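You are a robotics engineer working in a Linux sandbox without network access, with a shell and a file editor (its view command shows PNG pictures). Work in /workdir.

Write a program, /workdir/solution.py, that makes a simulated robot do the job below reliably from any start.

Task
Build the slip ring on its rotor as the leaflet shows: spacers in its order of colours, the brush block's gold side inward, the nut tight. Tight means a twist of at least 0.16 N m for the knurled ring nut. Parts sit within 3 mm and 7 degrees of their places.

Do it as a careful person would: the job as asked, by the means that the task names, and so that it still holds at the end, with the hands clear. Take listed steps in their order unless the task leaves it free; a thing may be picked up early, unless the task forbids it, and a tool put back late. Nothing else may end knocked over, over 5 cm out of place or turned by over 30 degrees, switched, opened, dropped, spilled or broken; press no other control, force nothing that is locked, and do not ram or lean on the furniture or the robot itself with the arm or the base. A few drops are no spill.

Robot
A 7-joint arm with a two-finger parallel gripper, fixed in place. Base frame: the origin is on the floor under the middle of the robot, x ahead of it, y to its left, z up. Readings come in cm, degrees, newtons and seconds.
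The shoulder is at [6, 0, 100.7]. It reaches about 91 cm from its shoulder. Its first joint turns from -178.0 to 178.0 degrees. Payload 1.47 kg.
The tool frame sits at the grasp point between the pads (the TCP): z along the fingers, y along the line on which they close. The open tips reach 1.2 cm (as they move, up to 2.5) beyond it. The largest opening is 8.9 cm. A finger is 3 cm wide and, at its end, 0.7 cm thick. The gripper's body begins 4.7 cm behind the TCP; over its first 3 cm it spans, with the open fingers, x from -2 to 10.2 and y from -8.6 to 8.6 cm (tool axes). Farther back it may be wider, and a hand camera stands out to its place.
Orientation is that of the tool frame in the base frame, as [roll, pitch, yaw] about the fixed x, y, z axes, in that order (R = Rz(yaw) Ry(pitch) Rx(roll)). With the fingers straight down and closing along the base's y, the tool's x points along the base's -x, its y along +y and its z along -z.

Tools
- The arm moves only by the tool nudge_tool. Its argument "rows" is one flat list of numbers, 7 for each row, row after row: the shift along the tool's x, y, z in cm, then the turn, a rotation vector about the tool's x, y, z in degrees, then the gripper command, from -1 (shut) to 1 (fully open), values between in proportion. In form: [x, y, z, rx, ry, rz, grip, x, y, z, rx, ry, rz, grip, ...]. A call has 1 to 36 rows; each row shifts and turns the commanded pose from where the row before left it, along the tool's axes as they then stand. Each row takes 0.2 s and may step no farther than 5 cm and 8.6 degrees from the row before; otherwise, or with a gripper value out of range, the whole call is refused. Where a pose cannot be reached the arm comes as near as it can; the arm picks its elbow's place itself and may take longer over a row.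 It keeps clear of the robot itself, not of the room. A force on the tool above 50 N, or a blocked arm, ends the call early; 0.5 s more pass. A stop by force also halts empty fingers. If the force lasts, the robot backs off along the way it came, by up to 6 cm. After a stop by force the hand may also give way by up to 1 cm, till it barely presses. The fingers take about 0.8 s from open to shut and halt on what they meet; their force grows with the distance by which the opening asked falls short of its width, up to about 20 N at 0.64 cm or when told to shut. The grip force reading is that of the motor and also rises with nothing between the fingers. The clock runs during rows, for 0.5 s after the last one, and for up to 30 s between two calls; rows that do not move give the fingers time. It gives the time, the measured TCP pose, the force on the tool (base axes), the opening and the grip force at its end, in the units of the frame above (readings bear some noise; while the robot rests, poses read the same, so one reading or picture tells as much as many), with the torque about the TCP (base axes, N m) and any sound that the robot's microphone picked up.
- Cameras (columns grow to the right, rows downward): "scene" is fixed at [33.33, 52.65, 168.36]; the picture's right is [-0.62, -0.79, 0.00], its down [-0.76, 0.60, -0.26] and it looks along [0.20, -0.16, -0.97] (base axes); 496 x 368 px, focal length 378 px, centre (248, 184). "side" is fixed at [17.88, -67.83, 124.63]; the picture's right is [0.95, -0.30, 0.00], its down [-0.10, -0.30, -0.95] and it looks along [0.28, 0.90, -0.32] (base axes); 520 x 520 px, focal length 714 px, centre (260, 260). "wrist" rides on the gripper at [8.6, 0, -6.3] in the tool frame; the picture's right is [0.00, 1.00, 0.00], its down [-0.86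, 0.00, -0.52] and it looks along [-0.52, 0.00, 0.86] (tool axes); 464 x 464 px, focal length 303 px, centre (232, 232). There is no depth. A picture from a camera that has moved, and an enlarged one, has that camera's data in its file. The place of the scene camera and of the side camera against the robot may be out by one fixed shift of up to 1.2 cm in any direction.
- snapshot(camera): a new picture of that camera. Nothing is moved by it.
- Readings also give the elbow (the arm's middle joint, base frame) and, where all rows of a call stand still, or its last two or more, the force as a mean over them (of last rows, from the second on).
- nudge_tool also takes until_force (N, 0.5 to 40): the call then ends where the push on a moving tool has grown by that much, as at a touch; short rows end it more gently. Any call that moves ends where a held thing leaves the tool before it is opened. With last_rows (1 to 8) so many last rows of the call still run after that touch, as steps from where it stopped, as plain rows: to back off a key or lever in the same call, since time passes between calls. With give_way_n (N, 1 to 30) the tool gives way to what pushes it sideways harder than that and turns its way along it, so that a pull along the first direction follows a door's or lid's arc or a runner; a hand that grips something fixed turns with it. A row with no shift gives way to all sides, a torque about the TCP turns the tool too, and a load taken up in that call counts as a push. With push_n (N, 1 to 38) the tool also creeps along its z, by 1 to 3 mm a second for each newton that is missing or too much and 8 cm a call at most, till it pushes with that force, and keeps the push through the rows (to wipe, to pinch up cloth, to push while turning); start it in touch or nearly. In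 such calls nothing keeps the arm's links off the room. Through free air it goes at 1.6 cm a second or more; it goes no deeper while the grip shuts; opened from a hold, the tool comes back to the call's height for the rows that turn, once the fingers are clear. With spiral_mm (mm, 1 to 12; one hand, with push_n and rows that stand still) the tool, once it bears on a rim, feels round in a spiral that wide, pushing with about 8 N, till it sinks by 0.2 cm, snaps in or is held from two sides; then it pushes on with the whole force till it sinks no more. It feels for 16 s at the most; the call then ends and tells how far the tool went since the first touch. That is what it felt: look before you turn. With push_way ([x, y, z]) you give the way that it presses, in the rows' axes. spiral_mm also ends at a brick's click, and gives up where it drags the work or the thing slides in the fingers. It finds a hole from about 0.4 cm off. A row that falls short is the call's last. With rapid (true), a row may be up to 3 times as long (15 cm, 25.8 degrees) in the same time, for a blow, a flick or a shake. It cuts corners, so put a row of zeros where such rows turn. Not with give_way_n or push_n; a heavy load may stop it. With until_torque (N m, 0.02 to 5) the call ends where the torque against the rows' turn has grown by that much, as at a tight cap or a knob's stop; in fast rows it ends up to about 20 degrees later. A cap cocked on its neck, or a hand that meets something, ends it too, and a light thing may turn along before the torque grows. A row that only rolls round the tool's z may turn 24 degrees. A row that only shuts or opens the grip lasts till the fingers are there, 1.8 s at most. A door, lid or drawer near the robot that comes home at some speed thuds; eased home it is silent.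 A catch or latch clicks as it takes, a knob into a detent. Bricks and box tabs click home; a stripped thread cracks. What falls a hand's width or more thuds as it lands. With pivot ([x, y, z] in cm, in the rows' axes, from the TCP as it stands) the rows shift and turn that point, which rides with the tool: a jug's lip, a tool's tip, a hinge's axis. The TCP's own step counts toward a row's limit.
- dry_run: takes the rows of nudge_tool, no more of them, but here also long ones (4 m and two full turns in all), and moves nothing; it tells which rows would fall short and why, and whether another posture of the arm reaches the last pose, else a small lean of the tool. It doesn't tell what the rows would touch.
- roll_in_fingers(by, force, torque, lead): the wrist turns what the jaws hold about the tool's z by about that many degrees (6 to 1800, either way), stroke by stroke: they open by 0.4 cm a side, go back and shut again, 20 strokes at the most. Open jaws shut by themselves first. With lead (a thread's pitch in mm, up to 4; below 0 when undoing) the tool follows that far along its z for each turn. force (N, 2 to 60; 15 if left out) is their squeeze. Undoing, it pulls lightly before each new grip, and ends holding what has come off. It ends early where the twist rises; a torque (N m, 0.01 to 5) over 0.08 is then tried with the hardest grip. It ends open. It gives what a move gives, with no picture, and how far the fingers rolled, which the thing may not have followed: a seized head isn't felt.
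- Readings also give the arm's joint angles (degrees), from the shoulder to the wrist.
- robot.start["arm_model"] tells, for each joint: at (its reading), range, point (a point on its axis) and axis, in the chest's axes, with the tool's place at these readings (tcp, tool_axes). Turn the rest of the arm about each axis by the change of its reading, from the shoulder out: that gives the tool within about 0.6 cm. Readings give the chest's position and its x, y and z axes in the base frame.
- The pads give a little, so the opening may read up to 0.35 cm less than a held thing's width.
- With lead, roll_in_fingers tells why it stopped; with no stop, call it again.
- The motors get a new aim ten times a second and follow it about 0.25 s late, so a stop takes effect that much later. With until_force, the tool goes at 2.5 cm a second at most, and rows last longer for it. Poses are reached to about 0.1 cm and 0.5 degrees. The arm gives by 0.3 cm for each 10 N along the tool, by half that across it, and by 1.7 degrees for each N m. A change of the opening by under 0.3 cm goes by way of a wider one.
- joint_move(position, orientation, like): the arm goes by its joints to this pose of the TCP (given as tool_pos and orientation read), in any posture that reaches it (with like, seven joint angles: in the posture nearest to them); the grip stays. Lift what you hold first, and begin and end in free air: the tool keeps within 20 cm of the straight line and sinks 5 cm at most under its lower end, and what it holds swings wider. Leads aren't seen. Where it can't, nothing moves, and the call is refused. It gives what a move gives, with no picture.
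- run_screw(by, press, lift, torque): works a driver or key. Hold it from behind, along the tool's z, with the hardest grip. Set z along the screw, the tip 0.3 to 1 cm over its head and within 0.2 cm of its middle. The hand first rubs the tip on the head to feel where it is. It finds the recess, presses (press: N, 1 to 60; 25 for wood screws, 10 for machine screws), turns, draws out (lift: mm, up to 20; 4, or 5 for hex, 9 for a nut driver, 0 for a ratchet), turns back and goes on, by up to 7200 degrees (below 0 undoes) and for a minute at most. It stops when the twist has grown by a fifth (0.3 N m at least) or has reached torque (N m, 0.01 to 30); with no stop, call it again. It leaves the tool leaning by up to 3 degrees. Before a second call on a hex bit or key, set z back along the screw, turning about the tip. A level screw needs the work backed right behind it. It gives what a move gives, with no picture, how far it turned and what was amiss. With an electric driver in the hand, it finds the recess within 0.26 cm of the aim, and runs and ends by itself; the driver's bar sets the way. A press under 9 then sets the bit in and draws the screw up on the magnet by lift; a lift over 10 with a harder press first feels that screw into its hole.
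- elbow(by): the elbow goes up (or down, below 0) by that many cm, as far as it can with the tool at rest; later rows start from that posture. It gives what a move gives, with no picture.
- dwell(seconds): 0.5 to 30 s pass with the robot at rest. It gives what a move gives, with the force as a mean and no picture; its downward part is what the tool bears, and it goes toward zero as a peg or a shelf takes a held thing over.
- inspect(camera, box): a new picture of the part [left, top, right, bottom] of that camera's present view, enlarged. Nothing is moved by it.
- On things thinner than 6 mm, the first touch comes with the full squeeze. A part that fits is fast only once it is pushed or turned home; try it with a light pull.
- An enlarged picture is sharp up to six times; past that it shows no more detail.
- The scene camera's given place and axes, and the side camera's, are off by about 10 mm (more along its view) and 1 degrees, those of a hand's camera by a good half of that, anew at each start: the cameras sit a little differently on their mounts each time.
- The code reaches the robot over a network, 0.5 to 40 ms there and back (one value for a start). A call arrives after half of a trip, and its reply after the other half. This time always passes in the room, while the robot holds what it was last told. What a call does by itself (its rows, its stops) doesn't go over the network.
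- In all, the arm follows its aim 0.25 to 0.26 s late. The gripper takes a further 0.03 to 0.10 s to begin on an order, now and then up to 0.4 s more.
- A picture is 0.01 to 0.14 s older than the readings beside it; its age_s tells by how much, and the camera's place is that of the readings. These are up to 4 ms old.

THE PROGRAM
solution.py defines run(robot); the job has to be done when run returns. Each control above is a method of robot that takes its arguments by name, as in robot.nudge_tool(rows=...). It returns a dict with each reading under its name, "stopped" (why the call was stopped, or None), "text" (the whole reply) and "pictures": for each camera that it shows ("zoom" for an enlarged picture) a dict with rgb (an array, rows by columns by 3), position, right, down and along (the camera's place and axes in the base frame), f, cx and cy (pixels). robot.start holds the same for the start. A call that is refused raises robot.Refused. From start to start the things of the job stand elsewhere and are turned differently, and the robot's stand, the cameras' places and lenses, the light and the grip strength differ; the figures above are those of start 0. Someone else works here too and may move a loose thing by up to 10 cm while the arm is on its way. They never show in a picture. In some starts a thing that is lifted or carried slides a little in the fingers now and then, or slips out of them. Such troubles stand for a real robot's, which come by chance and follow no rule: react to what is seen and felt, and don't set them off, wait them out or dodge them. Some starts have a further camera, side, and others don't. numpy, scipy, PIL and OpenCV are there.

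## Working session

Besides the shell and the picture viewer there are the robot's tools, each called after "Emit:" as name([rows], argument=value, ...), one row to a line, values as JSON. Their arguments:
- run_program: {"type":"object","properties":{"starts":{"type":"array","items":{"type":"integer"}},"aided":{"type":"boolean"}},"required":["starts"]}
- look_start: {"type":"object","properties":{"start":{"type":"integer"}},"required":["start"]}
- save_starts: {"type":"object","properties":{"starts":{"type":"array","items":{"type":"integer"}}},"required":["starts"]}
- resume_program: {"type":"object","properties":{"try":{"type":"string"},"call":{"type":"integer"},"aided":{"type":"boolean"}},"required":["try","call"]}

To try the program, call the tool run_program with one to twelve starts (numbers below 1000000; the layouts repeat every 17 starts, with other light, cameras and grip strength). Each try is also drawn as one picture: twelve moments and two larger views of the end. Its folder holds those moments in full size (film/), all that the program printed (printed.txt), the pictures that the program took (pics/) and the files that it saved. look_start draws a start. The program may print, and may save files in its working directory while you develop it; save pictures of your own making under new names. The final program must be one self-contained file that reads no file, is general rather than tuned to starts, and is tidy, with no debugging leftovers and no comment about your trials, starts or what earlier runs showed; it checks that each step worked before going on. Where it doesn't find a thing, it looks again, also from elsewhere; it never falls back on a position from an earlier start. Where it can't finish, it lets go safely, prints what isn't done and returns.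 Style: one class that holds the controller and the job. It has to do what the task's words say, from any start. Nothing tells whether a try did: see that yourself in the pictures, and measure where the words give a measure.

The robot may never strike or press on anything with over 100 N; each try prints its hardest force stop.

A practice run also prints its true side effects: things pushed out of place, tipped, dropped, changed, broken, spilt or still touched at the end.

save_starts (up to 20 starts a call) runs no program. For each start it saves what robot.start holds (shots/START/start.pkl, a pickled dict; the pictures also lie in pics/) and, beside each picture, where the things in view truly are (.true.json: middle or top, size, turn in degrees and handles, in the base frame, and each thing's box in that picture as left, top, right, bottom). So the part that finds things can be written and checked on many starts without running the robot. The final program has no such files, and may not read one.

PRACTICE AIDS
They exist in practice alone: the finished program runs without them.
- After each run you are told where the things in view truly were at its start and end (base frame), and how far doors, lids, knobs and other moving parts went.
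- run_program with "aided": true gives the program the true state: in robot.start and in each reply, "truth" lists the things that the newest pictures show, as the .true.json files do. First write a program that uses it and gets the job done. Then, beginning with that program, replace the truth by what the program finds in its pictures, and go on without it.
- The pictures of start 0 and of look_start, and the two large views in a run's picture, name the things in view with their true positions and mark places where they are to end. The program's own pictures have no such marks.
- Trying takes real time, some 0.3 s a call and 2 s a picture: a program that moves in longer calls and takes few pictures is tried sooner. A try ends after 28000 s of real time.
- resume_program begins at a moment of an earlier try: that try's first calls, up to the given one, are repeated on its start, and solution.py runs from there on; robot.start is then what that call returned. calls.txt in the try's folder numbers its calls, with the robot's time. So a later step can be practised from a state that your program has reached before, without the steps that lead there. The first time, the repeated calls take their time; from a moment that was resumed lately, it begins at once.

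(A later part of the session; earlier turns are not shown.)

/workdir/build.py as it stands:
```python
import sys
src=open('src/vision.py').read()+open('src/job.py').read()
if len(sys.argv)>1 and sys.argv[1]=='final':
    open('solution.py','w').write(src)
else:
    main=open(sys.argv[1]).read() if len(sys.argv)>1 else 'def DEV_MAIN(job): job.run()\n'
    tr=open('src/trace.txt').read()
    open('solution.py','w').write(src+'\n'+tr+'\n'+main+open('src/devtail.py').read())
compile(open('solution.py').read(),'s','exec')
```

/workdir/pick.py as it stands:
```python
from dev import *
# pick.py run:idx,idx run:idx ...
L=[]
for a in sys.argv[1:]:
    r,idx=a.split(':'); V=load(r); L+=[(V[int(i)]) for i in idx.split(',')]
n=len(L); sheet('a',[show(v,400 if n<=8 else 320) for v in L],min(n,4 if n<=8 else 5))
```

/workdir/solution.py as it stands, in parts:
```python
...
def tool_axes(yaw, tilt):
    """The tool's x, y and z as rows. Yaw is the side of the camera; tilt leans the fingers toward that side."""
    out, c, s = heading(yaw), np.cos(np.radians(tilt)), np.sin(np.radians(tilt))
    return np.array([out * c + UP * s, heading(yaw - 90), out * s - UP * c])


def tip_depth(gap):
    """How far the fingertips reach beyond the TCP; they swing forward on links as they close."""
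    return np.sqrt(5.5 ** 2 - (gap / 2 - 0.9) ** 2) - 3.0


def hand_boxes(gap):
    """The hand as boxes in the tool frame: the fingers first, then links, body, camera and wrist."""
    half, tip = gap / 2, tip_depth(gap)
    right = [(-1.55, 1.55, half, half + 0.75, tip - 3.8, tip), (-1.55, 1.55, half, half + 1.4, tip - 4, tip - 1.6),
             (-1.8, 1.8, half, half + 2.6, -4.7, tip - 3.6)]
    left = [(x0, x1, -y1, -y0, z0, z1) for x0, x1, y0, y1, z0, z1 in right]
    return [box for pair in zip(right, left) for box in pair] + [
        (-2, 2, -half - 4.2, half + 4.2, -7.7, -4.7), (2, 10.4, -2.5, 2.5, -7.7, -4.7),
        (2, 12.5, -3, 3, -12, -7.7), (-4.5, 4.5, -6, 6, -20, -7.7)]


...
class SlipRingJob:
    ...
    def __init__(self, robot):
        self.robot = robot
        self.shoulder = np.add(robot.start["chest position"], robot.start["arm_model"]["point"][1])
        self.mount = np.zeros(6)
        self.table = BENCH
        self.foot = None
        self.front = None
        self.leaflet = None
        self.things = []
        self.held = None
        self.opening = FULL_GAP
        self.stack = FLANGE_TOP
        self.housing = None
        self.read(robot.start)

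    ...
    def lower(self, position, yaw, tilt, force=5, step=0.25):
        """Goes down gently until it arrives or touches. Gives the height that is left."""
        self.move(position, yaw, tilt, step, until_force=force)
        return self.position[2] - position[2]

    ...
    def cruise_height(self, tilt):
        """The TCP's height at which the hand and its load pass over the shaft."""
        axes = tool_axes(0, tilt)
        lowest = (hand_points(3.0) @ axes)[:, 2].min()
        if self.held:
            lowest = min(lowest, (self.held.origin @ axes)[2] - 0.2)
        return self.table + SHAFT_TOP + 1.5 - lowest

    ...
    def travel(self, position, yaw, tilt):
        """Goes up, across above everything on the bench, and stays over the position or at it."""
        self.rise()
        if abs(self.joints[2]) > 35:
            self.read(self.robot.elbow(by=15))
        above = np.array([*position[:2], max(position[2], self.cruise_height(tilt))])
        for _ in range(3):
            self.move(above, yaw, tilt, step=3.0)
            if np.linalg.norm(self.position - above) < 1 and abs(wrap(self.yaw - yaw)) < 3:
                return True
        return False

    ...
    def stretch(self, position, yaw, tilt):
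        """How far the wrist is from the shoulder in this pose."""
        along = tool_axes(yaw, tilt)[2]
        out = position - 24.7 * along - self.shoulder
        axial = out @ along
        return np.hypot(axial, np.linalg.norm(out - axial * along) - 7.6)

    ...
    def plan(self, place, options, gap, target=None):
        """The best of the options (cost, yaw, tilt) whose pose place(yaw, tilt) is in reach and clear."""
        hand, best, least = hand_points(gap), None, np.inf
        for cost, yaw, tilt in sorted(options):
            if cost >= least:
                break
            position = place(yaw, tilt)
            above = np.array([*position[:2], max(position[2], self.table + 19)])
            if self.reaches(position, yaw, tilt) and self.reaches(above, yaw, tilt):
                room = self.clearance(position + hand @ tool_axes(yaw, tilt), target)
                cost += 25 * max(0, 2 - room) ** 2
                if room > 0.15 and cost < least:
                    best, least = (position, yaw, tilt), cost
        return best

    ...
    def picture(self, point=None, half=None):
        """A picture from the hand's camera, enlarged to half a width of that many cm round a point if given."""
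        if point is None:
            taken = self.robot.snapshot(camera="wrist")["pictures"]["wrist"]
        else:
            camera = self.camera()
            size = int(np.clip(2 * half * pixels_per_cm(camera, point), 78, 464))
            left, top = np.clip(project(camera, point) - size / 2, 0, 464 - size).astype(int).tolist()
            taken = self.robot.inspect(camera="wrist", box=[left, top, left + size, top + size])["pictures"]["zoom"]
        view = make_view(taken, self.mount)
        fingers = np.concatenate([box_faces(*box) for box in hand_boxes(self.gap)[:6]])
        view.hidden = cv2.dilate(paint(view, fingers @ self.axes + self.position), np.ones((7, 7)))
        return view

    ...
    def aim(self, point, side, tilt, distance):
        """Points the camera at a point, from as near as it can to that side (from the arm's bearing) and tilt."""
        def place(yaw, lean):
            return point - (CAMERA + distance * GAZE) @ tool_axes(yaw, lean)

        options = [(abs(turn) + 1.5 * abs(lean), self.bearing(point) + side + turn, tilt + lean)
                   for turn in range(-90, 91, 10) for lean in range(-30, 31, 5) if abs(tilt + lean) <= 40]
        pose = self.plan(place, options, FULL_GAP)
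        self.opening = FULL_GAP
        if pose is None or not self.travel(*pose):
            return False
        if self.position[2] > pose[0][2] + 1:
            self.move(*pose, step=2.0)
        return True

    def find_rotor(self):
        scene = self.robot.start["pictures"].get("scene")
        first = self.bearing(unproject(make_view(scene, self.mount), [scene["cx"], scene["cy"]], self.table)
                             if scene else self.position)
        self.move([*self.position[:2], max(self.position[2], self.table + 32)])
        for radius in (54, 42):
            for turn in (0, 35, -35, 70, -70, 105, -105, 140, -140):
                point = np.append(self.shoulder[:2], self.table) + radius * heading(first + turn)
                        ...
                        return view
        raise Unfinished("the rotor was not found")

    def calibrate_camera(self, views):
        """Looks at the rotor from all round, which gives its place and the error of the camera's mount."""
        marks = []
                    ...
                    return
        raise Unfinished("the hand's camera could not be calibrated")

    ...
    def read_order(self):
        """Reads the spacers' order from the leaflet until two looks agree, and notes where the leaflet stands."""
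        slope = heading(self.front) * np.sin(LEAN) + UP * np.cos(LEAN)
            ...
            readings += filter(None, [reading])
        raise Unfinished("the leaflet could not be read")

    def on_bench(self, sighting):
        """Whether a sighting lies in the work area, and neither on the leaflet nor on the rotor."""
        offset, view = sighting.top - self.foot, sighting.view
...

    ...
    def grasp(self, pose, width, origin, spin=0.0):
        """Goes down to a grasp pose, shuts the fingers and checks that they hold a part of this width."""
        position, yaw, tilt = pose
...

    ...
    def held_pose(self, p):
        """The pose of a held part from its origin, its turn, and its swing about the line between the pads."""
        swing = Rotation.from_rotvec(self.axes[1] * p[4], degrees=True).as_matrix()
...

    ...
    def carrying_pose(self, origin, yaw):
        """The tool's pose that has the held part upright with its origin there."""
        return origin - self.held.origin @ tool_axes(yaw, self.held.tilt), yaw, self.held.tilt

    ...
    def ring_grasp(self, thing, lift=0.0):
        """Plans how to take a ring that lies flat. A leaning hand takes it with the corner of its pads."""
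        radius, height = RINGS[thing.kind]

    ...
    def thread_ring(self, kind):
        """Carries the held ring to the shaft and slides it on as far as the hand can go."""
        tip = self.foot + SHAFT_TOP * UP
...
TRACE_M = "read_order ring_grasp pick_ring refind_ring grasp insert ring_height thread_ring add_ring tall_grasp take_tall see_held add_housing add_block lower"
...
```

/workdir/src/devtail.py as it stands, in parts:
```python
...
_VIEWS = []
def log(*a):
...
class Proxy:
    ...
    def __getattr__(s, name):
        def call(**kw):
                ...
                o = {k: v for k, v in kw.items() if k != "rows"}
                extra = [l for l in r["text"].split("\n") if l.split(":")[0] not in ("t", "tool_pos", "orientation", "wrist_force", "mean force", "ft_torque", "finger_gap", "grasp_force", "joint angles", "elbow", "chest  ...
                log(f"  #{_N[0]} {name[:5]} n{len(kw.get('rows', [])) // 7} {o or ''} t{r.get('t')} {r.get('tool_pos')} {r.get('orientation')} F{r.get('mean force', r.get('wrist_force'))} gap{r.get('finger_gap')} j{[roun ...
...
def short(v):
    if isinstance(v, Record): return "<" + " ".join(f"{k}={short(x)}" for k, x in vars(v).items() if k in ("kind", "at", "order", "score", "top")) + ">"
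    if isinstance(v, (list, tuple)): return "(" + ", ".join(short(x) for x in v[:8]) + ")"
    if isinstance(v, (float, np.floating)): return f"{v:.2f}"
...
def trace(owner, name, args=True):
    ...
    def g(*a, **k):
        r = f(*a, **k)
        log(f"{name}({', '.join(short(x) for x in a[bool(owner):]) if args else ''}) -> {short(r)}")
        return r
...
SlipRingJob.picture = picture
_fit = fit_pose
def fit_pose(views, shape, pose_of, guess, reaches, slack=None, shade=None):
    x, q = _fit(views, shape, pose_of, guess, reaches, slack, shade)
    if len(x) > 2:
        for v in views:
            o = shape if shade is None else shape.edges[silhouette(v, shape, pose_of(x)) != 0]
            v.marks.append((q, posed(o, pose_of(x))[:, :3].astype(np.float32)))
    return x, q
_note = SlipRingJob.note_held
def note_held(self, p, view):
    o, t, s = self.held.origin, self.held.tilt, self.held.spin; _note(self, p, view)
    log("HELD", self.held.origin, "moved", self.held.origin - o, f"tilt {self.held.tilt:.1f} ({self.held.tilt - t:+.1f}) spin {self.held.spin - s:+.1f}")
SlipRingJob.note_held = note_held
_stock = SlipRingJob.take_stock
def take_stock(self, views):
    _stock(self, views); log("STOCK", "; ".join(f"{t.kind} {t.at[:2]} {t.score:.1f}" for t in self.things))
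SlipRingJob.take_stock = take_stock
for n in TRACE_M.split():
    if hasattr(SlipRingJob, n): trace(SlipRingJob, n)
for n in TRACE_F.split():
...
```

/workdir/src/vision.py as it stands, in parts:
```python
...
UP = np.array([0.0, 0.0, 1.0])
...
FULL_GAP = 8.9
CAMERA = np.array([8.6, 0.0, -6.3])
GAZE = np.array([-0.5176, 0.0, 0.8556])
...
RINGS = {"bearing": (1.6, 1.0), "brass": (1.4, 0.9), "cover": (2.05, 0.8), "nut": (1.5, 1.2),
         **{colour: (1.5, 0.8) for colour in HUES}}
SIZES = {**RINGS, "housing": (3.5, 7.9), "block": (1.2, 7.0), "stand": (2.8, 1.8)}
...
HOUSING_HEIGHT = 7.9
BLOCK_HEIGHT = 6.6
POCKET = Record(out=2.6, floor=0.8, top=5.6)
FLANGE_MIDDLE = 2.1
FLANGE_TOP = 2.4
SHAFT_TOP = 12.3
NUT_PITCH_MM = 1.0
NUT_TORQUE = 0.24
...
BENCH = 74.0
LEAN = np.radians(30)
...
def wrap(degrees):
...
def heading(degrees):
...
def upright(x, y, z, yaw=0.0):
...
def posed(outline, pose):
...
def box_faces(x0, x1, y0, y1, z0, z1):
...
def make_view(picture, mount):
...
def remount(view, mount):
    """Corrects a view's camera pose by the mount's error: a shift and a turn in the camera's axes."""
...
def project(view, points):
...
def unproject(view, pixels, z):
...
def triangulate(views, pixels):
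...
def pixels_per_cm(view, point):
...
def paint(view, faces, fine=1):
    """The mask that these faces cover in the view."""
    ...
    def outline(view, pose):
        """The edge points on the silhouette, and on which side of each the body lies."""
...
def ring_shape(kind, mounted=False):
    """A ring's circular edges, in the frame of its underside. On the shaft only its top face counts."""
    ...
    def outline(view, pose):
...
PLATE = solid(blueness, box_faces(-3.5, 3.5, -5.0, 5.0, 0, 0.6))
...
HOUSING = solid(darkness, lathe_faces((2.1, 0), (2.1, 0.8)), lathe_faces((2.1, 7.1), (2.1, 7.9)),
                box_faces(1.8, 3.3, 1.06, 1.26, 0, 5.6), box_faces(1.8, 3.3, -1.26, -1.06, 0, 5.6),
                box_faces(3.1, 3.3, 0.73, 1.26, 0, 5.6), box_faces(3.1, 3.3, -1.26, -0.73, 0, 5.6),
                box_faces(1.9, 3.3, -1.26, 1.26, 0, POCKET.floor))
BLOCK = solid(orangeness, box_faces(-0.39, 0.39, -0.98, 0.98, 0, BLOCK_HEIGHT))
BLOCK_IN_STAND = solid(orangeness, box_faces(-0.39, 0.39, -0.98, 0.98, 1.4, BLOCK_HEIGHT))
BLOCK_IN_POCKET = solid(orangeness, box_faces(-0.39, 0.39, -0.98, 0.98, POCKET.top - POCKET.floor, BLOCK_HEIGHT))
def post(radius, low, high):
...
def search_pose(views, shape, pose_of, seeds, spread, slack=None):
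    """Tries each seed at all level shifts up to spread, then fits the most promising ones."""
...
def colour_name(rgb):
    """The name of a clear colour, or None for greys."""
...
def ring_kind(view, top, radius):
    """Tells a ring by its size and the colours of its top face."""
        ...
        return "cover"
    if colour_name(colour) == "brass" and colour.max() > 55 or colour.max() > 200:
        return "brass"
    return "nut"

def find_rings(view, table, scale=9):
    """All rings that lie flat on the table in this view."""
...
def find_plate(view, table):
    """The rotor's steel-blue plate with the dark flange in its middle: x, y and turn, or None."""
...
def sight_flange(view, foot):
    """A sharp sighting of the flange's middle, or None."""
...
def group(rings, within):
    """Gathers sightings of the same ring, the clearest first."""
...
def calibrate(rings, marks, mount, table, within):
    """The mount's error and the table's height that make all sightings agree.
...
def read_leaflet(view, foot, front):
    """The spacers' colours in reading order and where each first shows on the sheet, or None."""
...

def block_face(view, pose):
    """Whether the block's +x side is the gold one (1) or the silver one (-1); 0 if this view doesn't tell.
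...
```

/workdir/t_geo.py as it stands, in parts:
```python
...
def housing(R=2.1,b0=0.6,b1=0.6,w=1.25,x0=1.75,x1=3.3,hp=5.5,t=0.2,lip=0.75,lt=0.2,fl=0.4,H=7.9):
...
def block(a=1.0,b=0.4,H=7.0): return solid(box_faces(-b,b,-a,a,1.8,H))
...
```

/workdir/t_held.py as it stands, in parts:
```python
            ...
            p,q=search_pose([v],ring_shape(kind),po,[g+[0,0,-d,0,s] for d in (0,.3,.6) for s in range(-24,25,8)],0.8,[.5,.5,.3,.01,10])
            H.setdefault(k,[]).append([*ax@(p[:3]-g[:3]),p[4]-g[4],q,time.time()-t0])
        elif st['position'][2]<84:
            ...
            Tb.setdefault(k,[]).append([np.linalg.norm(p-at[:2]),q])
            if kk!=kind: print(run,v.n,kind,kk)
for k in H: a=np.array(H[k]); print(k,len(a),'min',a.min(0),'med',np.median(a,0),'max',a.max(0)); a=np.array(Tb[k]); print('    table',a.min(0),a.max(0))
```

```bash
cd /workdir && sed -i 's|^            H.setdefault(k,\[\])|            if abs(p[4]-g[4])>4: print(run,v.n,kind,"swung",p[4]-g[4],h.tilt)\n&|; s|^            if kk!=kind: print(run,v.n,kind,kk)|            if kk!=kind or np.linalg.norm(p-at[:2])>0.4: print(run,v.n,kind,kk,p,at,q)|' t_held.py && python3 t_held.py 010_start0 010_start4 011_start1 011_start2 011_start3 011_start6 | grep start
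```

```text
010_start0 32 brass brass [48.926 38.687] [49.76 39.59 73.98] 0.5632093713638631
010_start0 44 brass swung -12.37409174893982 39.80004291642917
010_start4 56 brass nut [48.163 52.78 ] [48.16 52.79 74.02] 0.9404145893297697
011_start1 22 red red [51.053 29.581] [50.65 30.51 73.99] 0.9255770111083984
```

```bash
cd /workdir && python3 pick.py 010_start0:32,44 010_start4:56 011_start1:21,22,23,24; grep -A22 "view21$" runs/011_start1/log.txt | cut -c1-150; grep -A12 "view31$" runs/010_start0/log.txt | cut -c1-150
```

```text
  #55 snapshot view21
refind_ring(<kind=red at=[50.61 30.55 73.99] score=6.38>, <>, 12) -> 0.05
  #56 nudge n5  t126.4 [50.74, 30.35, 80.38] [179.8, 0.0, 4.3] F[0.2, 0.2, 0.1] gap4.34 j[22, 26, 13, 111, -9, 44, 36]
  #57 inspect view22
refind_ring(<kind=red at=[51.06 29.58 73.99] score=6.38>, <>, 2) -> 1.07
ring_grasp(<kind=red at=[51.06 29.58 73.99] score=6.38>) -> ([51.06 29.58 76.56], 13.28, 0)
  #58 nudge n4  t127.9 [50.67, 30.35, 90.53] [180.0, -0.3, 4.3] F[0.0, -0.8, 0.3] gap4.34 j[21, 17, 15, 106, -5, 57, 34]
  #59 nudge n2  t128.8 [51.17, 29.6, 90.11] [-179.9, 0.2, 13.0] F[0.6, 0.5, -0.2] gap4.34 j[19, 18, 16, 106, -6, 57, 24]
  #60 snapshot view23
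refind_ring(<kind=red at=[54.69 23.34 73.99] score=6.38>, <>, 12) -> 7.21
ring_grasp(<kind=red at=[54.69 23.34 73.99] score=6.38>) -> ([54.52 23.09 76.78], -124.38, 10)
  #61 nudge n20  t135.7 [54.42, 23.03, 90.3] [-179.8, -10.0, -124.4] F[0.7, -0.2, 0.1] gap4.34 j[31, 23, -5, 96, -3, 70, 153]
  #62 snapshot view24
refind_ring(<kind=red at=[54.75 23.44 73.99] score=6.38>, <>, 12) -> 0.11
  #63 nudge n5  t138.0 [54.57, 23.28, 80.9] [179.8, -10.0, -124.2] F[1.2, -0.6, 0.8] gap4.34 j[30, 30, -2, 101, -4, 57, 154]
  #64 inspect view25
refind_ring(<kind=red at=[54.77 23.5  73.99] score=6.38>, <>, 2) -> 0.07
  #65 nudge n6 {'until_force': 5} t139.8 [54.64, 22.91, 78.37] [179.8, -10.0, -124.2] F[-0.5, 0.0, 0.5] gap4.34 j[29, 33, -3, 102, -4, 54, 154]
  #66 nudge n1  t140.5 [54.5, 23.15, 78.01] [-179.7, -9.8, -124.8] F[0.7, -0.7, 0.3] gap4.34 j[30, 33, -3, 103, -4, 53, 155]
  #67 nudge n5 {'until_force': 5} t142.1 [54.42, 23.3, 76.82] [179.8, -10.1, -124.1] F[0.3, 0.7, -0.1] gap4.34 j[30, 34, -3, 102, -4, 52, 154]
lower([54.53 23.15 76.78], -124.38, 10) -> 0.04
  #68 nudge n1  t143.2 [54.43, 23.22, 76.86] [179.8, -10.1, -124.1] F[0.08, -0.03, -0.04] gap3.02 j[30, 34, -3, 102, -4, 52, 154]
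grasp(([54.53 23.15 76.78], -124.38, 10), 3.00, [54.77 23.5  73.99]) -> True
  #104 snapshot view31
refind_ring(<kind=brass at=[49.78 39.6  73.98] score=6.00>, <>, 12) -> 0.02
  #105 nudge n5  t184.1 [49.83, 39.57, 80.56] [-179.8, 0.0, -7.7] F[-0.3, -0.4, 0.1] gap4.2 j[31, 34, 13, 98, -10, 49, 56]
  #106 inspect view32
refind_ring(<kind=brass at=[48.92 38.59 73.98] score=6.00>, <>, 2) -> 1.32
ring_grasp(<kind=brass at=[48.92 38.59 73.98] score=6.00>) -> ([48.92 38.59 76.56], 1.96, 0)
  #107 nudge n4  t185.5 [49.82, 39.56, 90.41] [-179.8, 0.0, -7.7] F[-0.1, -0.1, 0.1] gap4.2 j[30, 27, 14, 93, -7, 61, 54]
  #108 nudge n2  t186.4 [48.9, 38.5, 90.19] [179.6, -0.1, 1.9] F[-0.2, -0.2, -0.4] gap4.2 j[29, 25, 16, 96, -8, 60, 45]
  #109 snapshot view33
refind_ring(<kind=brass at=[44.27 32.58 73.98] score=6.00>, <>, 12) -> 7.59
ring_grasp(<kind=brass at=[44.27 32.58 73.98] score=6.00>) -> ([44.27 32.58 76.56], 40.42, 0)
  #110 nudge n6  t190.9 [44.29, 32.57, 90.13] [-179.9, -0.4, 40.3] F[0.0, 0.3, 0.7] gap4.2 j[20, 11, 21, 116, -5, 54, 4]
  #111 snapshot view34
```

View /workdir/v/a.png

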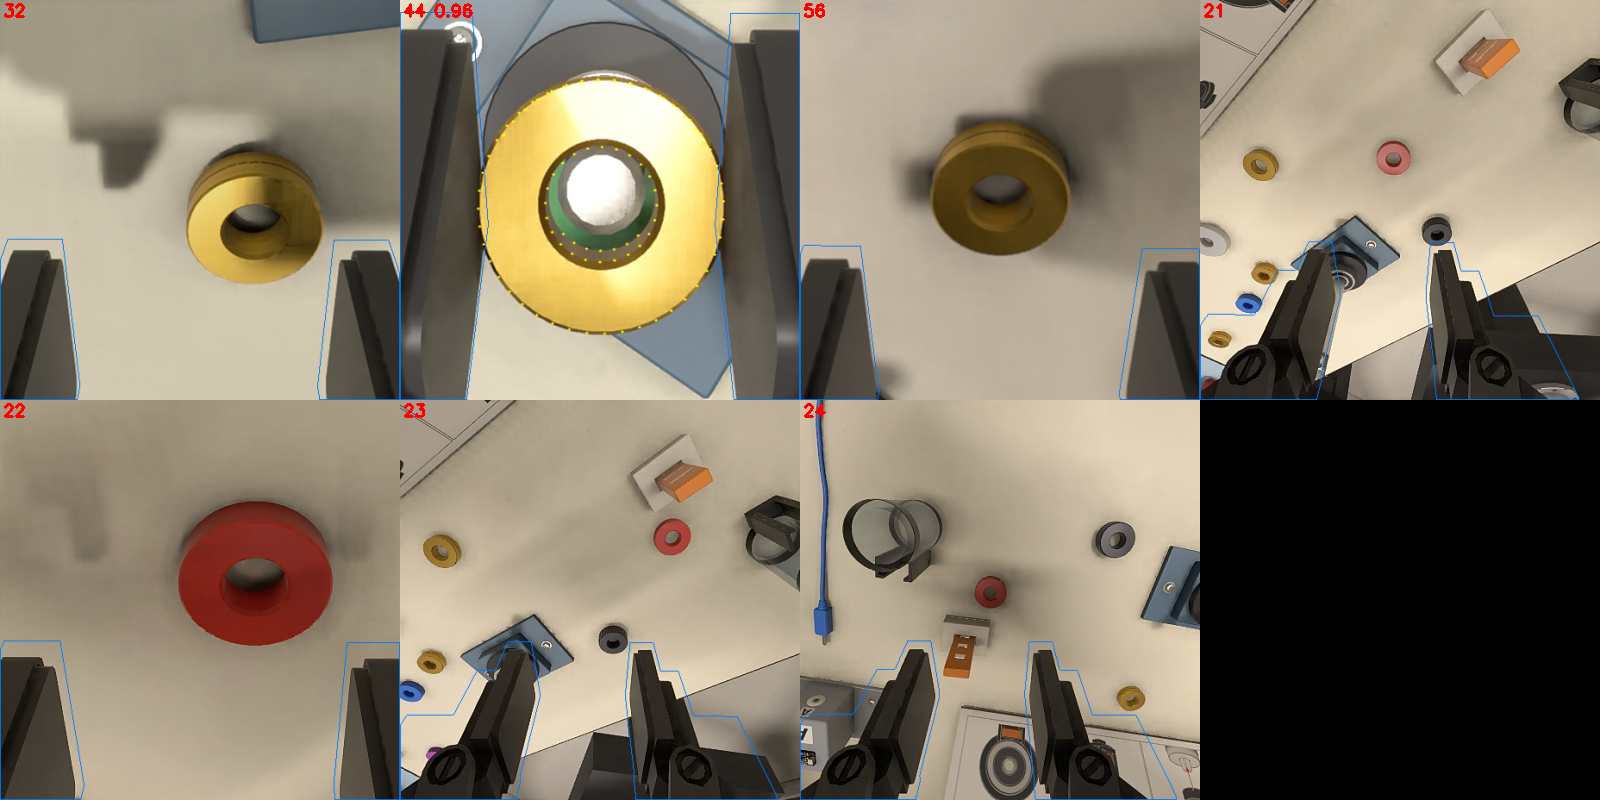

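```bash
cd /workdir && python3 - <<'E'
p='src/vision.py'; s=open(p).read()
s=s.replace('''    if colour_name(colour) == "brass" and colour.max() > 55 or colour.max() > 200:
        return "brass"
    return "nut"''','''    yellow = colour_name(colour) == "brass" and (colour.max() > 70 or np.ptp(colour) > 0.55 * colour.max())
    return "brass" if yellow or colour.max() > 200 else "nut"''')
open(p,'w').write(s)
E
cat > src/job.py <<'E'


# The hand

def tool_axes(yaw, tilt):
    """The tool's x, y and z as rows. Yaw is the side of the camera; tilt leans the fingers toward that side."""
    out, c, s = heading(yaw), np.cos(np.radians(tilt)), np.sin(np.radians(tilt))
    return np.array([out * c + UP * s, heading(yaw - 90), out * s - UP * c])


def tip_depth(gap):
    """How far the fingertips reach beyond the TCP; they swing forward on links as they close."""
    return np.sqrt(5.5 ** 2 - (gap / 2 - 0.9) ** 2) - 3.0


def hand_boxes(gap):
    """The hand as boxes in the tool frame: the fingers first, then links, body, camera and wrist."""
    half, tip = gap / 2, tip_depth(gap)
    right = [(-1.55, 1.55, half, half + 0.75, tip - 3.8, tip), (-1.55, 1.55, half, half + 1.4, tip - 4, tip - 1.6),
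             (-1.8, 1.8, half, half + 2.6, -4.7, tip - 3.6)]
    left = [(x0, x1, -y1, -y0, z0, z1) for x0, x1, y0, y1, z0, z1 in right]
    return [box for pair in zip(right, left) for box in pair] + [
        (-2, 2, -half - 4.2, half + 4.2, -7.7, -4.7), (2, 10.4, -2.5, 2.5, -7.7, -4.7),
        (2, 12.5, -3, 3, -12, -7.7), (-4.5, 4.5, -6, 6, -20, -7.7)]


def hand_points(gap):
    grids = [np.meshgrid(*[np.linspace(a, b, int((b - a) / (0.6 if k < 4 else 1.4)) + 2)
                           for a, b in zip(box[::2], box[1::2])]) for k, box in enumerate(hand_boxes(gap))]
    return np.vstack([np.stack(grid, -1).reshape(-1, 3) for grid in grids])


class SlipRingJob:
    """Drives the arm and builds the slip ring. A step that cannot be done raises RuntimeError."""

    def __init__(self, robot):
        self.robot = robot
        self.shoulder = np.add(robot.start["chest position"], robot.start["arm_model"]["point"][1])
        self.mount = np.zeros(6)    # error of the hand camera's mount
        self.table = BENCH
        self.foot = None            # the rotor's axis on the bench
        self.front = None           # the direction from the rotor to the leaflet
        self.leaflet = None         # the middle of the leaflet's lower edge
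        self.things = []            # what lies loose on the bench
        self.held = None
        self.opening = FULL_GAP
        self.stack = FLANGE_TOP     # height of what is on the shaft
        self.housing = None         # pose of the housing once it is on
        self.read(robot.start)

    # Arm and gripper

    def read(self, reply):
        self.position = np.array(reply["tool_pos"], float)
        self.axes = Rotation.from_euler("xyz", reply["orientation"], degrees=True).as_matrix().T
        self.gap = reply["finger_gap"]
        self.joints = reply["joint angles"]
        yaw = np.degrees(np.arctan2(self.axes[1, 0], -self.axes[1, 1]))
        by_joints = self.bearing(self.position) - self.joints[6]
        self.yaw = by_joints + wrap(yaw - by_joints)
        self.tilt = np.degrees(np.arctan2(self.axes[0, 2], -self.axes[2, 2]))
        return reply

    def bearing(self, point):
        return np.degrees(np.arctan2(point[1] - self.shoulder[1], point[0] - self.shoulder[0]))

    def nudge(self, steps, **options):
        grip = 2 * self.opening / FULL_GAP - 1
        rows = [float(value) for step in steps for value in (*step, grip)]
        return self.read(self.robot.nudge_tool(rows=rows, **options))["stopped"]

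    def move(self, position, yaw=None, tilt=None, step=3.0, **options):
        """Goes in a straight line, bent inward where that is out of reach. Gives the reason if it was stopped."""
        bearing = self.bearing(position)
        yaw = self.yaw if yaw is None else bearing + wrap(yaw - bearing)
        start = np.array([*self.position, self.yaw, self.tilt])
        way = np.array([*position, yaw, self.tilt if tilt is None else tilt]) - start
        count = int(max(np.linalg.norm(way[:3]) / step, np.linalg.norm(way[3:]) / 7.0)) + 1
        steps, at, axes = [], self.position, self.axes
        for pose in start + way * np.linspace(0, 1, count + 1)[1:, None]:
            turned = tool_axes(*pose[3:])
            for _ in range(3):
                pose[:3] -= max(0, self.stretch(pose[:3], *pose[3:]) - 63.6) * heading(self.bearing(pose))
            shift = pose[:3] - at
            shift *= 4.9 / max(4.9, np.linalg.norm(shift))
            steps.append([*axes @ shift, *Rotation.from_matrix(axes @ turned.T).as_rotvec(degrees=True)])
            at, axes = at + shift, turned
        for first in range(0, count, 36):
            stopped = self.nudge(steps[first:first + 36], **options)
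            if stopped:
                return stopped
        return None

    def settle(self, position, yaw, tilt, within=0.07):
        """Corrects the pose until it is in line with its aim."""
        for _ in range(5):
            self.move(position, yaw, tilt)
            if np.linalg.norm((self.position - position)[:2]) < within:
                break
        return np.linalg.norm(self.position - position) < 0.4

    def lower(self, position, yaw, tilt, force=5, step=0.25):
        """Goes down gently until it arrives or touches. Gives the height that is left."""
        self.move(position, yaw, tilt, step, until_force=force)
        return self.position[2] - position[2]

    def set_opening(self, opening):
        self.opening = opening
        self.nudge([np.zeros(6)])

    def cruise_height(self, tilt):
        """The TCP's height at which the hand and its load pass over the shaft."""
        axes = tool_axes(0, tilt)
        lowest = (hand_points(3.0) @ axes)[:, 2].min()
        if self.held:
            lowest = min(lowest, (self.held.origin @ axes)[2] - 0.5)
        return self.table + SHAFT_TOP + 1.5 - lowest

    def rise(self):
        height = self.cruise_height(self.tilt)
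        for _ in range(3):
            if self.position[2] < height - 0.5:
                self.move([*self.position[:2], height], step=2.0)

    def travel(self, position, yaw, tilt):
        """Goes up, across above everything on the bench, and stays over the position or at it."""
        self.rise()
        if abs(self.joints[2]) > 50:
            self.read(self.robot.elbow(by=15))
        above = np.array([*position[:2], max(position[2], self.cruise_height(tilt))])
        for _ in range(3):
            self.move(above, yaw, tilt)
            if self.held and not self.holds():
                return False
            if np.linalg.norm(self.position - above) < 1 and abs(wrap(self.yaw - yaw)) < 3:
                return True
        return False

    # Choosing poses

    def stretch(self, position, yaw, tilt):
        """How far the wrist is from the shoulder in this pose."""
        along = tool_axes(yaw, tilt)[2]
        out = position - 24.7 * along - self.shoulder
        axial = out @ along
        return np.hypot(axial, np.linalg.norm(out - axial * along) - 7.6)

    def reaches(self, position, yaw, tilt):
        return 20 < self.stretch(position, yaw, tilt) < 62.8 and abs(wrap(yaw - self.bearing(position))) < 166

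    def clearance(self, points, target=None):
        """The least distance from these points to what stands on the bench, other than the target."""
        posts = [(thing.at, *SIZES[thing.kind]) for thing in self.things if thing is not target]
        posts += [(thing.at, *SIZES["stand"]) for thing in self.things if thing.kind == "block" and thing is not target]
        if self.foot is not None and target is not self.foot:
            posts += [(self.foot, 0.6, SHAFT_TOP), (self.foot, 3.6, FLANGE_TOP), (self.foot, 2.1, self.stack)]
            posts += [(self.foot + heading(self.front + 90) * side, 3.9, 0.9) for side in (-2.2, 2.2)]
            if self.housing is not None:
                posts.append((self.foot + POCKET.out * heading(self.housing[3]), 1.5, FLANGE_TOP + HOUSING_HEIGHT))
        height = points[:, 2] - self.table
        room = np.inf
        for at, radius, top in posts:
            aside = np.linalg.norm(points[:, :2] - at[:2], axis=1) - radius
            room = min(room, np.hypot(aside.clip(0), (height - top).clip(0)).min())
        if self.leaflet is not None:
            offset = points - self.leaflet
            ahead = height * np.sin(LEAN) - offset @ heading(self.front) * np.cos(LEAN)
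            beside = np.abs(offset @ heading(self.front + 90)) - 24
            room = min(room, np.maximum(ahead, beside).min() - 0.5)
        return room

    def plan(self, place, options, gap, target=None):
        """The best of the options (cost, yaw, tilt) whose pose place(yaw, tilt) is in reach and clear."""
        hand, best, least = hand_points(gap), None, np.inf
        for cost, yaw, tilt in sorted(options):
            if cost >= least:
                break
            position = place(yaw, tilt)
            above = np.array([*position[:2], max(position[2], self.table + 19)])
            if self.reaches(position, yaw, tilt) and self.reaches(above, yaw, tilt):
                room = self.clearance(position + hand @ tool_axes(yaw, tilt), target)
                cost += 25 * max(0, 2 - room) ** 2
                if room > 0.15 and cost < least:
                    best, least = (position, yaw, tilt), cost
        return best

    # Looking

    def picture(self, point=None, half=None):
        """A picture from the hand's camera, enlarged to half a width of that many cm round a point if given."""
        if point is None:
            taken = self.robot.snapshot(camera="wrist")["pictures"]["wrist"]
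        else:
            camera = self.camera()
            full = camera.rgb.shape[0]
            size = int(np.clip(2 * half * pixels_per_cm(camera, point), full / 6 + 1, full))
            left, top = np.clip(project(camera, point) - size / 2, 0, full - size).astype(int).tolist()
            taken = self.robot.inspect(camera="wrist", box=[left, top, left + size, top + size])["pictures"]["zoom"]
        view = make_view(taken, self.mount)
        fingers = np.concatenate([box_faces(*box) for box in hand_boxes(self.gap)[:6]])
        view.hidden = cv2.dilate(paint(view, fingers @ self.axes + self.position), np.ones((7, 7)))
        return view

    def camera(self):
        lens = self.robot.start["pictures"]["wrist"]
        axes = np.array([[0, 1, 0], np.cross(GAZE, [0, 1, 0]), GAZE]) @ self.axes
        return make_view(dict(lens, position=self.position + CAMERA @ self.axes, right=axes[0], down=axes[1],
                              along=axes[2]), self.mount)

    def aim(self, point, side, tilt, distance):
        """Points the camera at a point, from as near as it can to that side (from the arm's bearing) and tilt."""
        def place(yaw, lean):
            return point - (CAMERA + distance * GAZE) @ tool_axes(yaw, lean)

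        options = [(abs(turn) + 1.5 * abs(lean), self.bearing(point) + side + turn, tilt + lean)
                   for turn in range(-90, 91, 10) for lean in range(-30, 31, 5) if abs(tilt + lean) <= 40]
        pose = self.plan(place, options, FULL_GAP)
        self.rise()
        self.opening = FULL_GAP
        if pose is None or not self.travel(*pose):
            return False
        if self.position[2] > pose[0][2] + 1:
            self.move(*pose, step=2.0)
        return True

    def find_rotor(self):
        scene = self.robot.start["pictures"].get("scene")
        first = self.bearing(unproject(make_view(scene, self.mount), [scene["cx"], scene["cy"]], self.table)
                             if scene else self.position)
        self.move([*self.position[:2], max(self.position[2], self.table + 32)])
        for radius in (54, 42, 62):
            for turn in (0, 35, -35, 70, -70, 105, -105, 140, -140):
                point = np.append(self.shoulder[:2], self.table) + radius * heading(first + turn)
                if abs(first + turn) < 100 and self.aim(point, 0, 31, 44):
                    view = self.picture()
                    plate = find_plate(view, self.table)
                    if plate is not None:
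                        self.foot = np.append(plate[:2], self.table)
                        self.front = wrap(plate[2] + 180 * (abs(wrap(plate[2] - self.bearing(plate))) > 90))
                        self.leaflet = self.foot + 16 * heading(self.front)
                        return view
        raise RuntimeError("the rotor was not found")

    def calibrate_camera(self, views):
        """Looks at the rotor from all round, which gives its place and the error of the camera's mount."""
        marks = []
        for side, tilt, distance in ((0, 25, 32), (80, 0, 27), (155, -20, 33), (-155, 0, 26), (-80, -10, 33),
                                     (-30, 15, 27), (40, 10, 30), (120, 10, 30), (-120, 0, 30)):
            if not self.aim(self.foot + 3 * UP, side, tilt, distance):
                continue
            views.append(self.picture())
            plate = find_plate(views[-1], self.table)
            if plate is not None:
                foot = np.append(plate[:2], self.table)
                marks += filter(None, [sight_flange(self.picture(foot + FLANGE_MIDDLE * UP, 4.6), foot)])
            if len(marks) >= 5:
                for within in (2.4, 0.5):
                    rings = [ring for view in views for ring in find_rings(view, self.table)]
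                    self.mount, self.foot, miss = calibrate(rings, marks, self.mount, self.table, within)
                    self.table = self.foot[2]
                    for view in views + [mark.view for mark in marks]:
                        remount(view, self.mount)
                if miss < 0.08:
                    self.front = fit_pose(views, PLATE, standing, [*self.foot, self.front], (0.4, 0.2))[0][3]
                    self.leaflet = self.foot + 16 * heading(self.front)
                    return
        raise RuntimeError("the hand's camera could not be calibrated")

    def overview(self, left, back=-3, distance=40):
        point = self.foot + left * heading(self.front + 90) + back * heading(self.front)
        return [self.picture()] if self.aim(point, 0, 28, distance) else []

    def read_order(self):
        """Reads the spacers' order from the leaflet until two looks agree, and notes where the leaflet stands."""
        slope = heading(self.front) * np.sin(LEAN) + UP * np.cos(LEAN)
        facing = self.front + 180 - self.bearing(self.leaflet)
        readings = []
        for turn, left, distance in ((-20, -4, 45), (20, -4, 45), (-30, 0, 50), (30, -8, 50), (-10, -8, 40), (10, 0, 40)):
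            middle = self.leaflet + 22 * slope + left * heading(self.front + 90)
            if not self.aim(middle - 5 * slope, facing + turn, -30, distance):
                continue
            reading = read_leaflet(self.picture(middle, 25), self.leaflet, self.front)
            for earlier in readings if reading else []:
                if earlier.order == reading.order:
                    if np.linalg.norm(earlier.view.pos - reading.view.pos) > 6:
                        icons = np.mean([triangulate([earlier.view, reading.view], pair)
                                         for pair in zip(earlier.pixels, reading.pixels)], 0)
                        behind = (icons - self.foot) @ heading(self.front) - (icons[2] - self.table) * np.tan(LEAN)
                        self.leaflet = self.foot + behind * heading(self.front)
                    return reading.order
            readings += filter(None, [reading])
        raise RuntimeError("the leaflet could not be read")

    # What lies on the bench

    def on_bench(self, sighting):
        """Whether a sighting lies in the work area, and neither on the leaflet nor on the rotor."""
        offset, view = sighting.top - self.foot, sighting.view
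        back, left = offset @ heading(self.front), offset @ heading(self.front + 90)
        on_leaflet = back > (self.leaflet - self.foot) @ heading(self.front) and abs(left) < 24
        shaft = project(view, self.foot + np.linspace(0, SHAFT_TOP, 12)[:, None] * UP)
        apart = np.linalg.norm(shaft - project(view, sighting.top), axis=1).min() / pixels_per_cm(view, sighting.top)
        return abs(left) < 48 and -26 < back < 28 and not on_leaflet and apart > 1.8 and np.hypot(back, left) > 3.8

    def notice(self, views):
        """Adds the parts in these views that are not yet listed, the surest first."""
        finders = [(find_rings, 0.6, 0.55)]
        finders += [(find_housings, 1.3, 0.45)] * (self.housing is None)
        finders += [(find_blocks, 1.3, 0.45)] * all(thing.kind != "stand" for thing in self.things)
        found = []
        for finder, within, least in finders:
            for seen in group([s for view in views for s in finder(view, self.table) if self.on_bench(s)], within):
                if seen[0].score > least:
                    kind = max((s.kind for s in seen), key=lambda k: sum(s.score for s in seen if s.kind == k))
                    at = np.append(np.median([s.top[:2] for s in seen], 0), self.table)
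                    found.append(Record(kind=kind, at=at, score=sum(s.score for s in seen), tries=0))
        for thing in sorted(found, key=lambda t: -t.score):
            if all(np.linalg.norm(thing.at - other.at) > 2.4 for other in self.things):
                self.things.append(thing)

    def forget(self, thing):
        self.things = [other for other in self.things if other is not thing]

    def fetch(self, kind, take):
        """Finds a part of this kind and takes it, looking over the bench again when no likely place is left."""
        for lefts, back, distance in (((), 0, 0), ((-18, 0, 18), -3, 40), ((28, 9, -9, -28), -6, 34),
                                      ((-34, -12, 12, 34), 4, 38), ((20, 0, -20), -10, 36)):
            if lefts:
                views = [view for left in lefts for view in self.overview(left, back, distance)]
                self.things = [thing for thing in self.things if thing.kind == "stand"]
                self.notice(views)
            for _ in range(6):
                likely = [thing for thing in self.things if thing.kind == kind and thing.tries < 3]
                if not likely:
                    break
                thing = max(likely, key=lambda t: t.score / 4 ** t.tries)
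                if take(thing):
                    self.forget(thing)
                    self.held.thing = thing
                    return
                thing.tries += 1
        raise RuntimeError(f"no {kind} could be found and taken")

    # Holding

    def approach(self, thing, pose, width, above):
        """Comes to that far above a grasp pose, having checked from higher up that the way is still clear."""
        self.rise()
        self.opening = width + 1.4
        if pose is None or not self.travel(*pose):
            return False
        self.notice([self.picture()])
        if self.clearance(pose[0] + hand_points(self.opening) @ tool_axes(*pose[1:]), thing) <= 0:
            return False
        return self.lower(pose[0] + above * UP, *pose[1:], step=0.5) < 0.5

    def grasp(self, pose, width, origin, spin=0.0):
        """Goes down to a grasp pose, shuts the fingers and checks that they hold a part of this width."""
        position, yaw, tilt = pose
        if self.lower(position + 1.5 * UP, yaw, tilt, step=0.5) > 0.5:
            return False
        if not self.settle(position + 1.2 * UP, yaw, tilt, 0.15) or self.lower(position, yaw, tilt) > 0.35:
            return False
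        opening = self.opening
        self.set_opening(0)
        if abs(self.gap - width) > 0.4:
            self.set_opening(opening)
            return False
        self.held = Record(origin=self.axes @ (origin - self.position) * [1, 0, 1], width=width,
                           tilt=self.tilt, spin=spin - self.yaw, thing=None)
        return True

    def holds(self):
        return self.held is not None and abs(self.gap - self.held.width) < 0.45

    def release(self):
        self.held = None
        self.set_opening(min(max(self.gap + 1.2, 3.0), FULL_GAP))
        self.rise()

    def put_back(self):
        """Sets the held part down where it was taken."""
        thing = self.held.thing
        if self.holds() and thing is not None:
            pose = self.carrying_pose(thing.at, thing.yaw)
            if self.travel(*pose):
                self.lower(pose[0] + 2.5 * UP, *pose[1:], step=0.5)
                self.settle(pose[0] + 2.2 * UP, *pose[1:])
                self.lower(pose[0] - 0.3 * UP, *pose[1:])
                self.things = [other for other in self.things if np.linalg.norm(other.at - thing.at) > 1] + [thing]
        self.release()

    def held_pose(self, p):
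        """The pose of a held part from its origin, its turn, and its swing about the line between the pads."""
        swing = Rotation.from_rotvec(self.axes[1] * p[4], degrees=True).as_matrix()
        return Record(origin=np.array(p[:3], float), axes=upright(0, 0, 0, p[3]).axes @ swing.T)

    def see_held(self, shape, middle, half, turn, least):
        """Measures how the part sits between the fingers, where it may have slid, swung or turned."""
        held = self.held
        guess = np.array([*(self.position + held.origin @ self.axes), self.yaw + held.spin, self.tilt - held.tilt])
        view = self.picture(guess[:3] + middle * UP, half)
        level, swung = (search_pose([view], shape, self.held_pose,
                                    [guess + [0, 0, -drop, 0, swing] for drop in (0, 0.3, 0.6, 1.0) for swing in swings],
                                    0.8 + middle / 5, [0.5, 0.5, 0.3, turn, slack])
                        for swings, slack in (((0,), 0.01), ((-24, -16, -10, -5, 5, 10, 16, 24), 8)))
        p, quality = swung if swung[1] > level[1] + 0.05 else level
        if quality < least:
            return False
        origin, ray = self.axes @ (p[:3] - self.position), self.axes @ (p[:3] - view.pos)
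        if abs(origin[2] - held.origin[2]) < 0.28:    # one view judges depth too poorly to tell so small a slide
            origin += ray * (held.origin[2] - origin[2]) / ray[2]
        held.origin, held.spin, held.tilt = origin, p[3] - self.yaw, self.tilt - p[4]
        return True

    def carrying_pose(self, origin, yaw):
        """The tool's pose that has the held part upright with its origin there."""
        return origin - self.held.origin @ tool_axes(yaw, self.held.tilt), yaw, self.held.tilt

    def insert(self, mouth, depth, yaw, look):
        """Lowers the held part into a mouth by depth, feeling for the way in if it bears on the rim.

        Before each attempt, look() measures the part in the fingers; yaw() is the side of the camera.
        """
        for _ in range(3):
            if not self.travel(*self.carrying_pose(mouth + 1.2 * UP, yaw())) or not look():
                return False
            over, inside = (self.carrying_pose(mouth + height * UP, yaw()) for height in (0.35, -depth))
            self.move([*over[0][:2], self.position[2]], *over[1:])
            self.lower(*over, step=0.5)
            if not self.holds():
                return False
            if not self.settle(*over):
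                continue
            left = self.lower(*inside, force=4, step=0.15)
            if left > 0.2 and self.holds():
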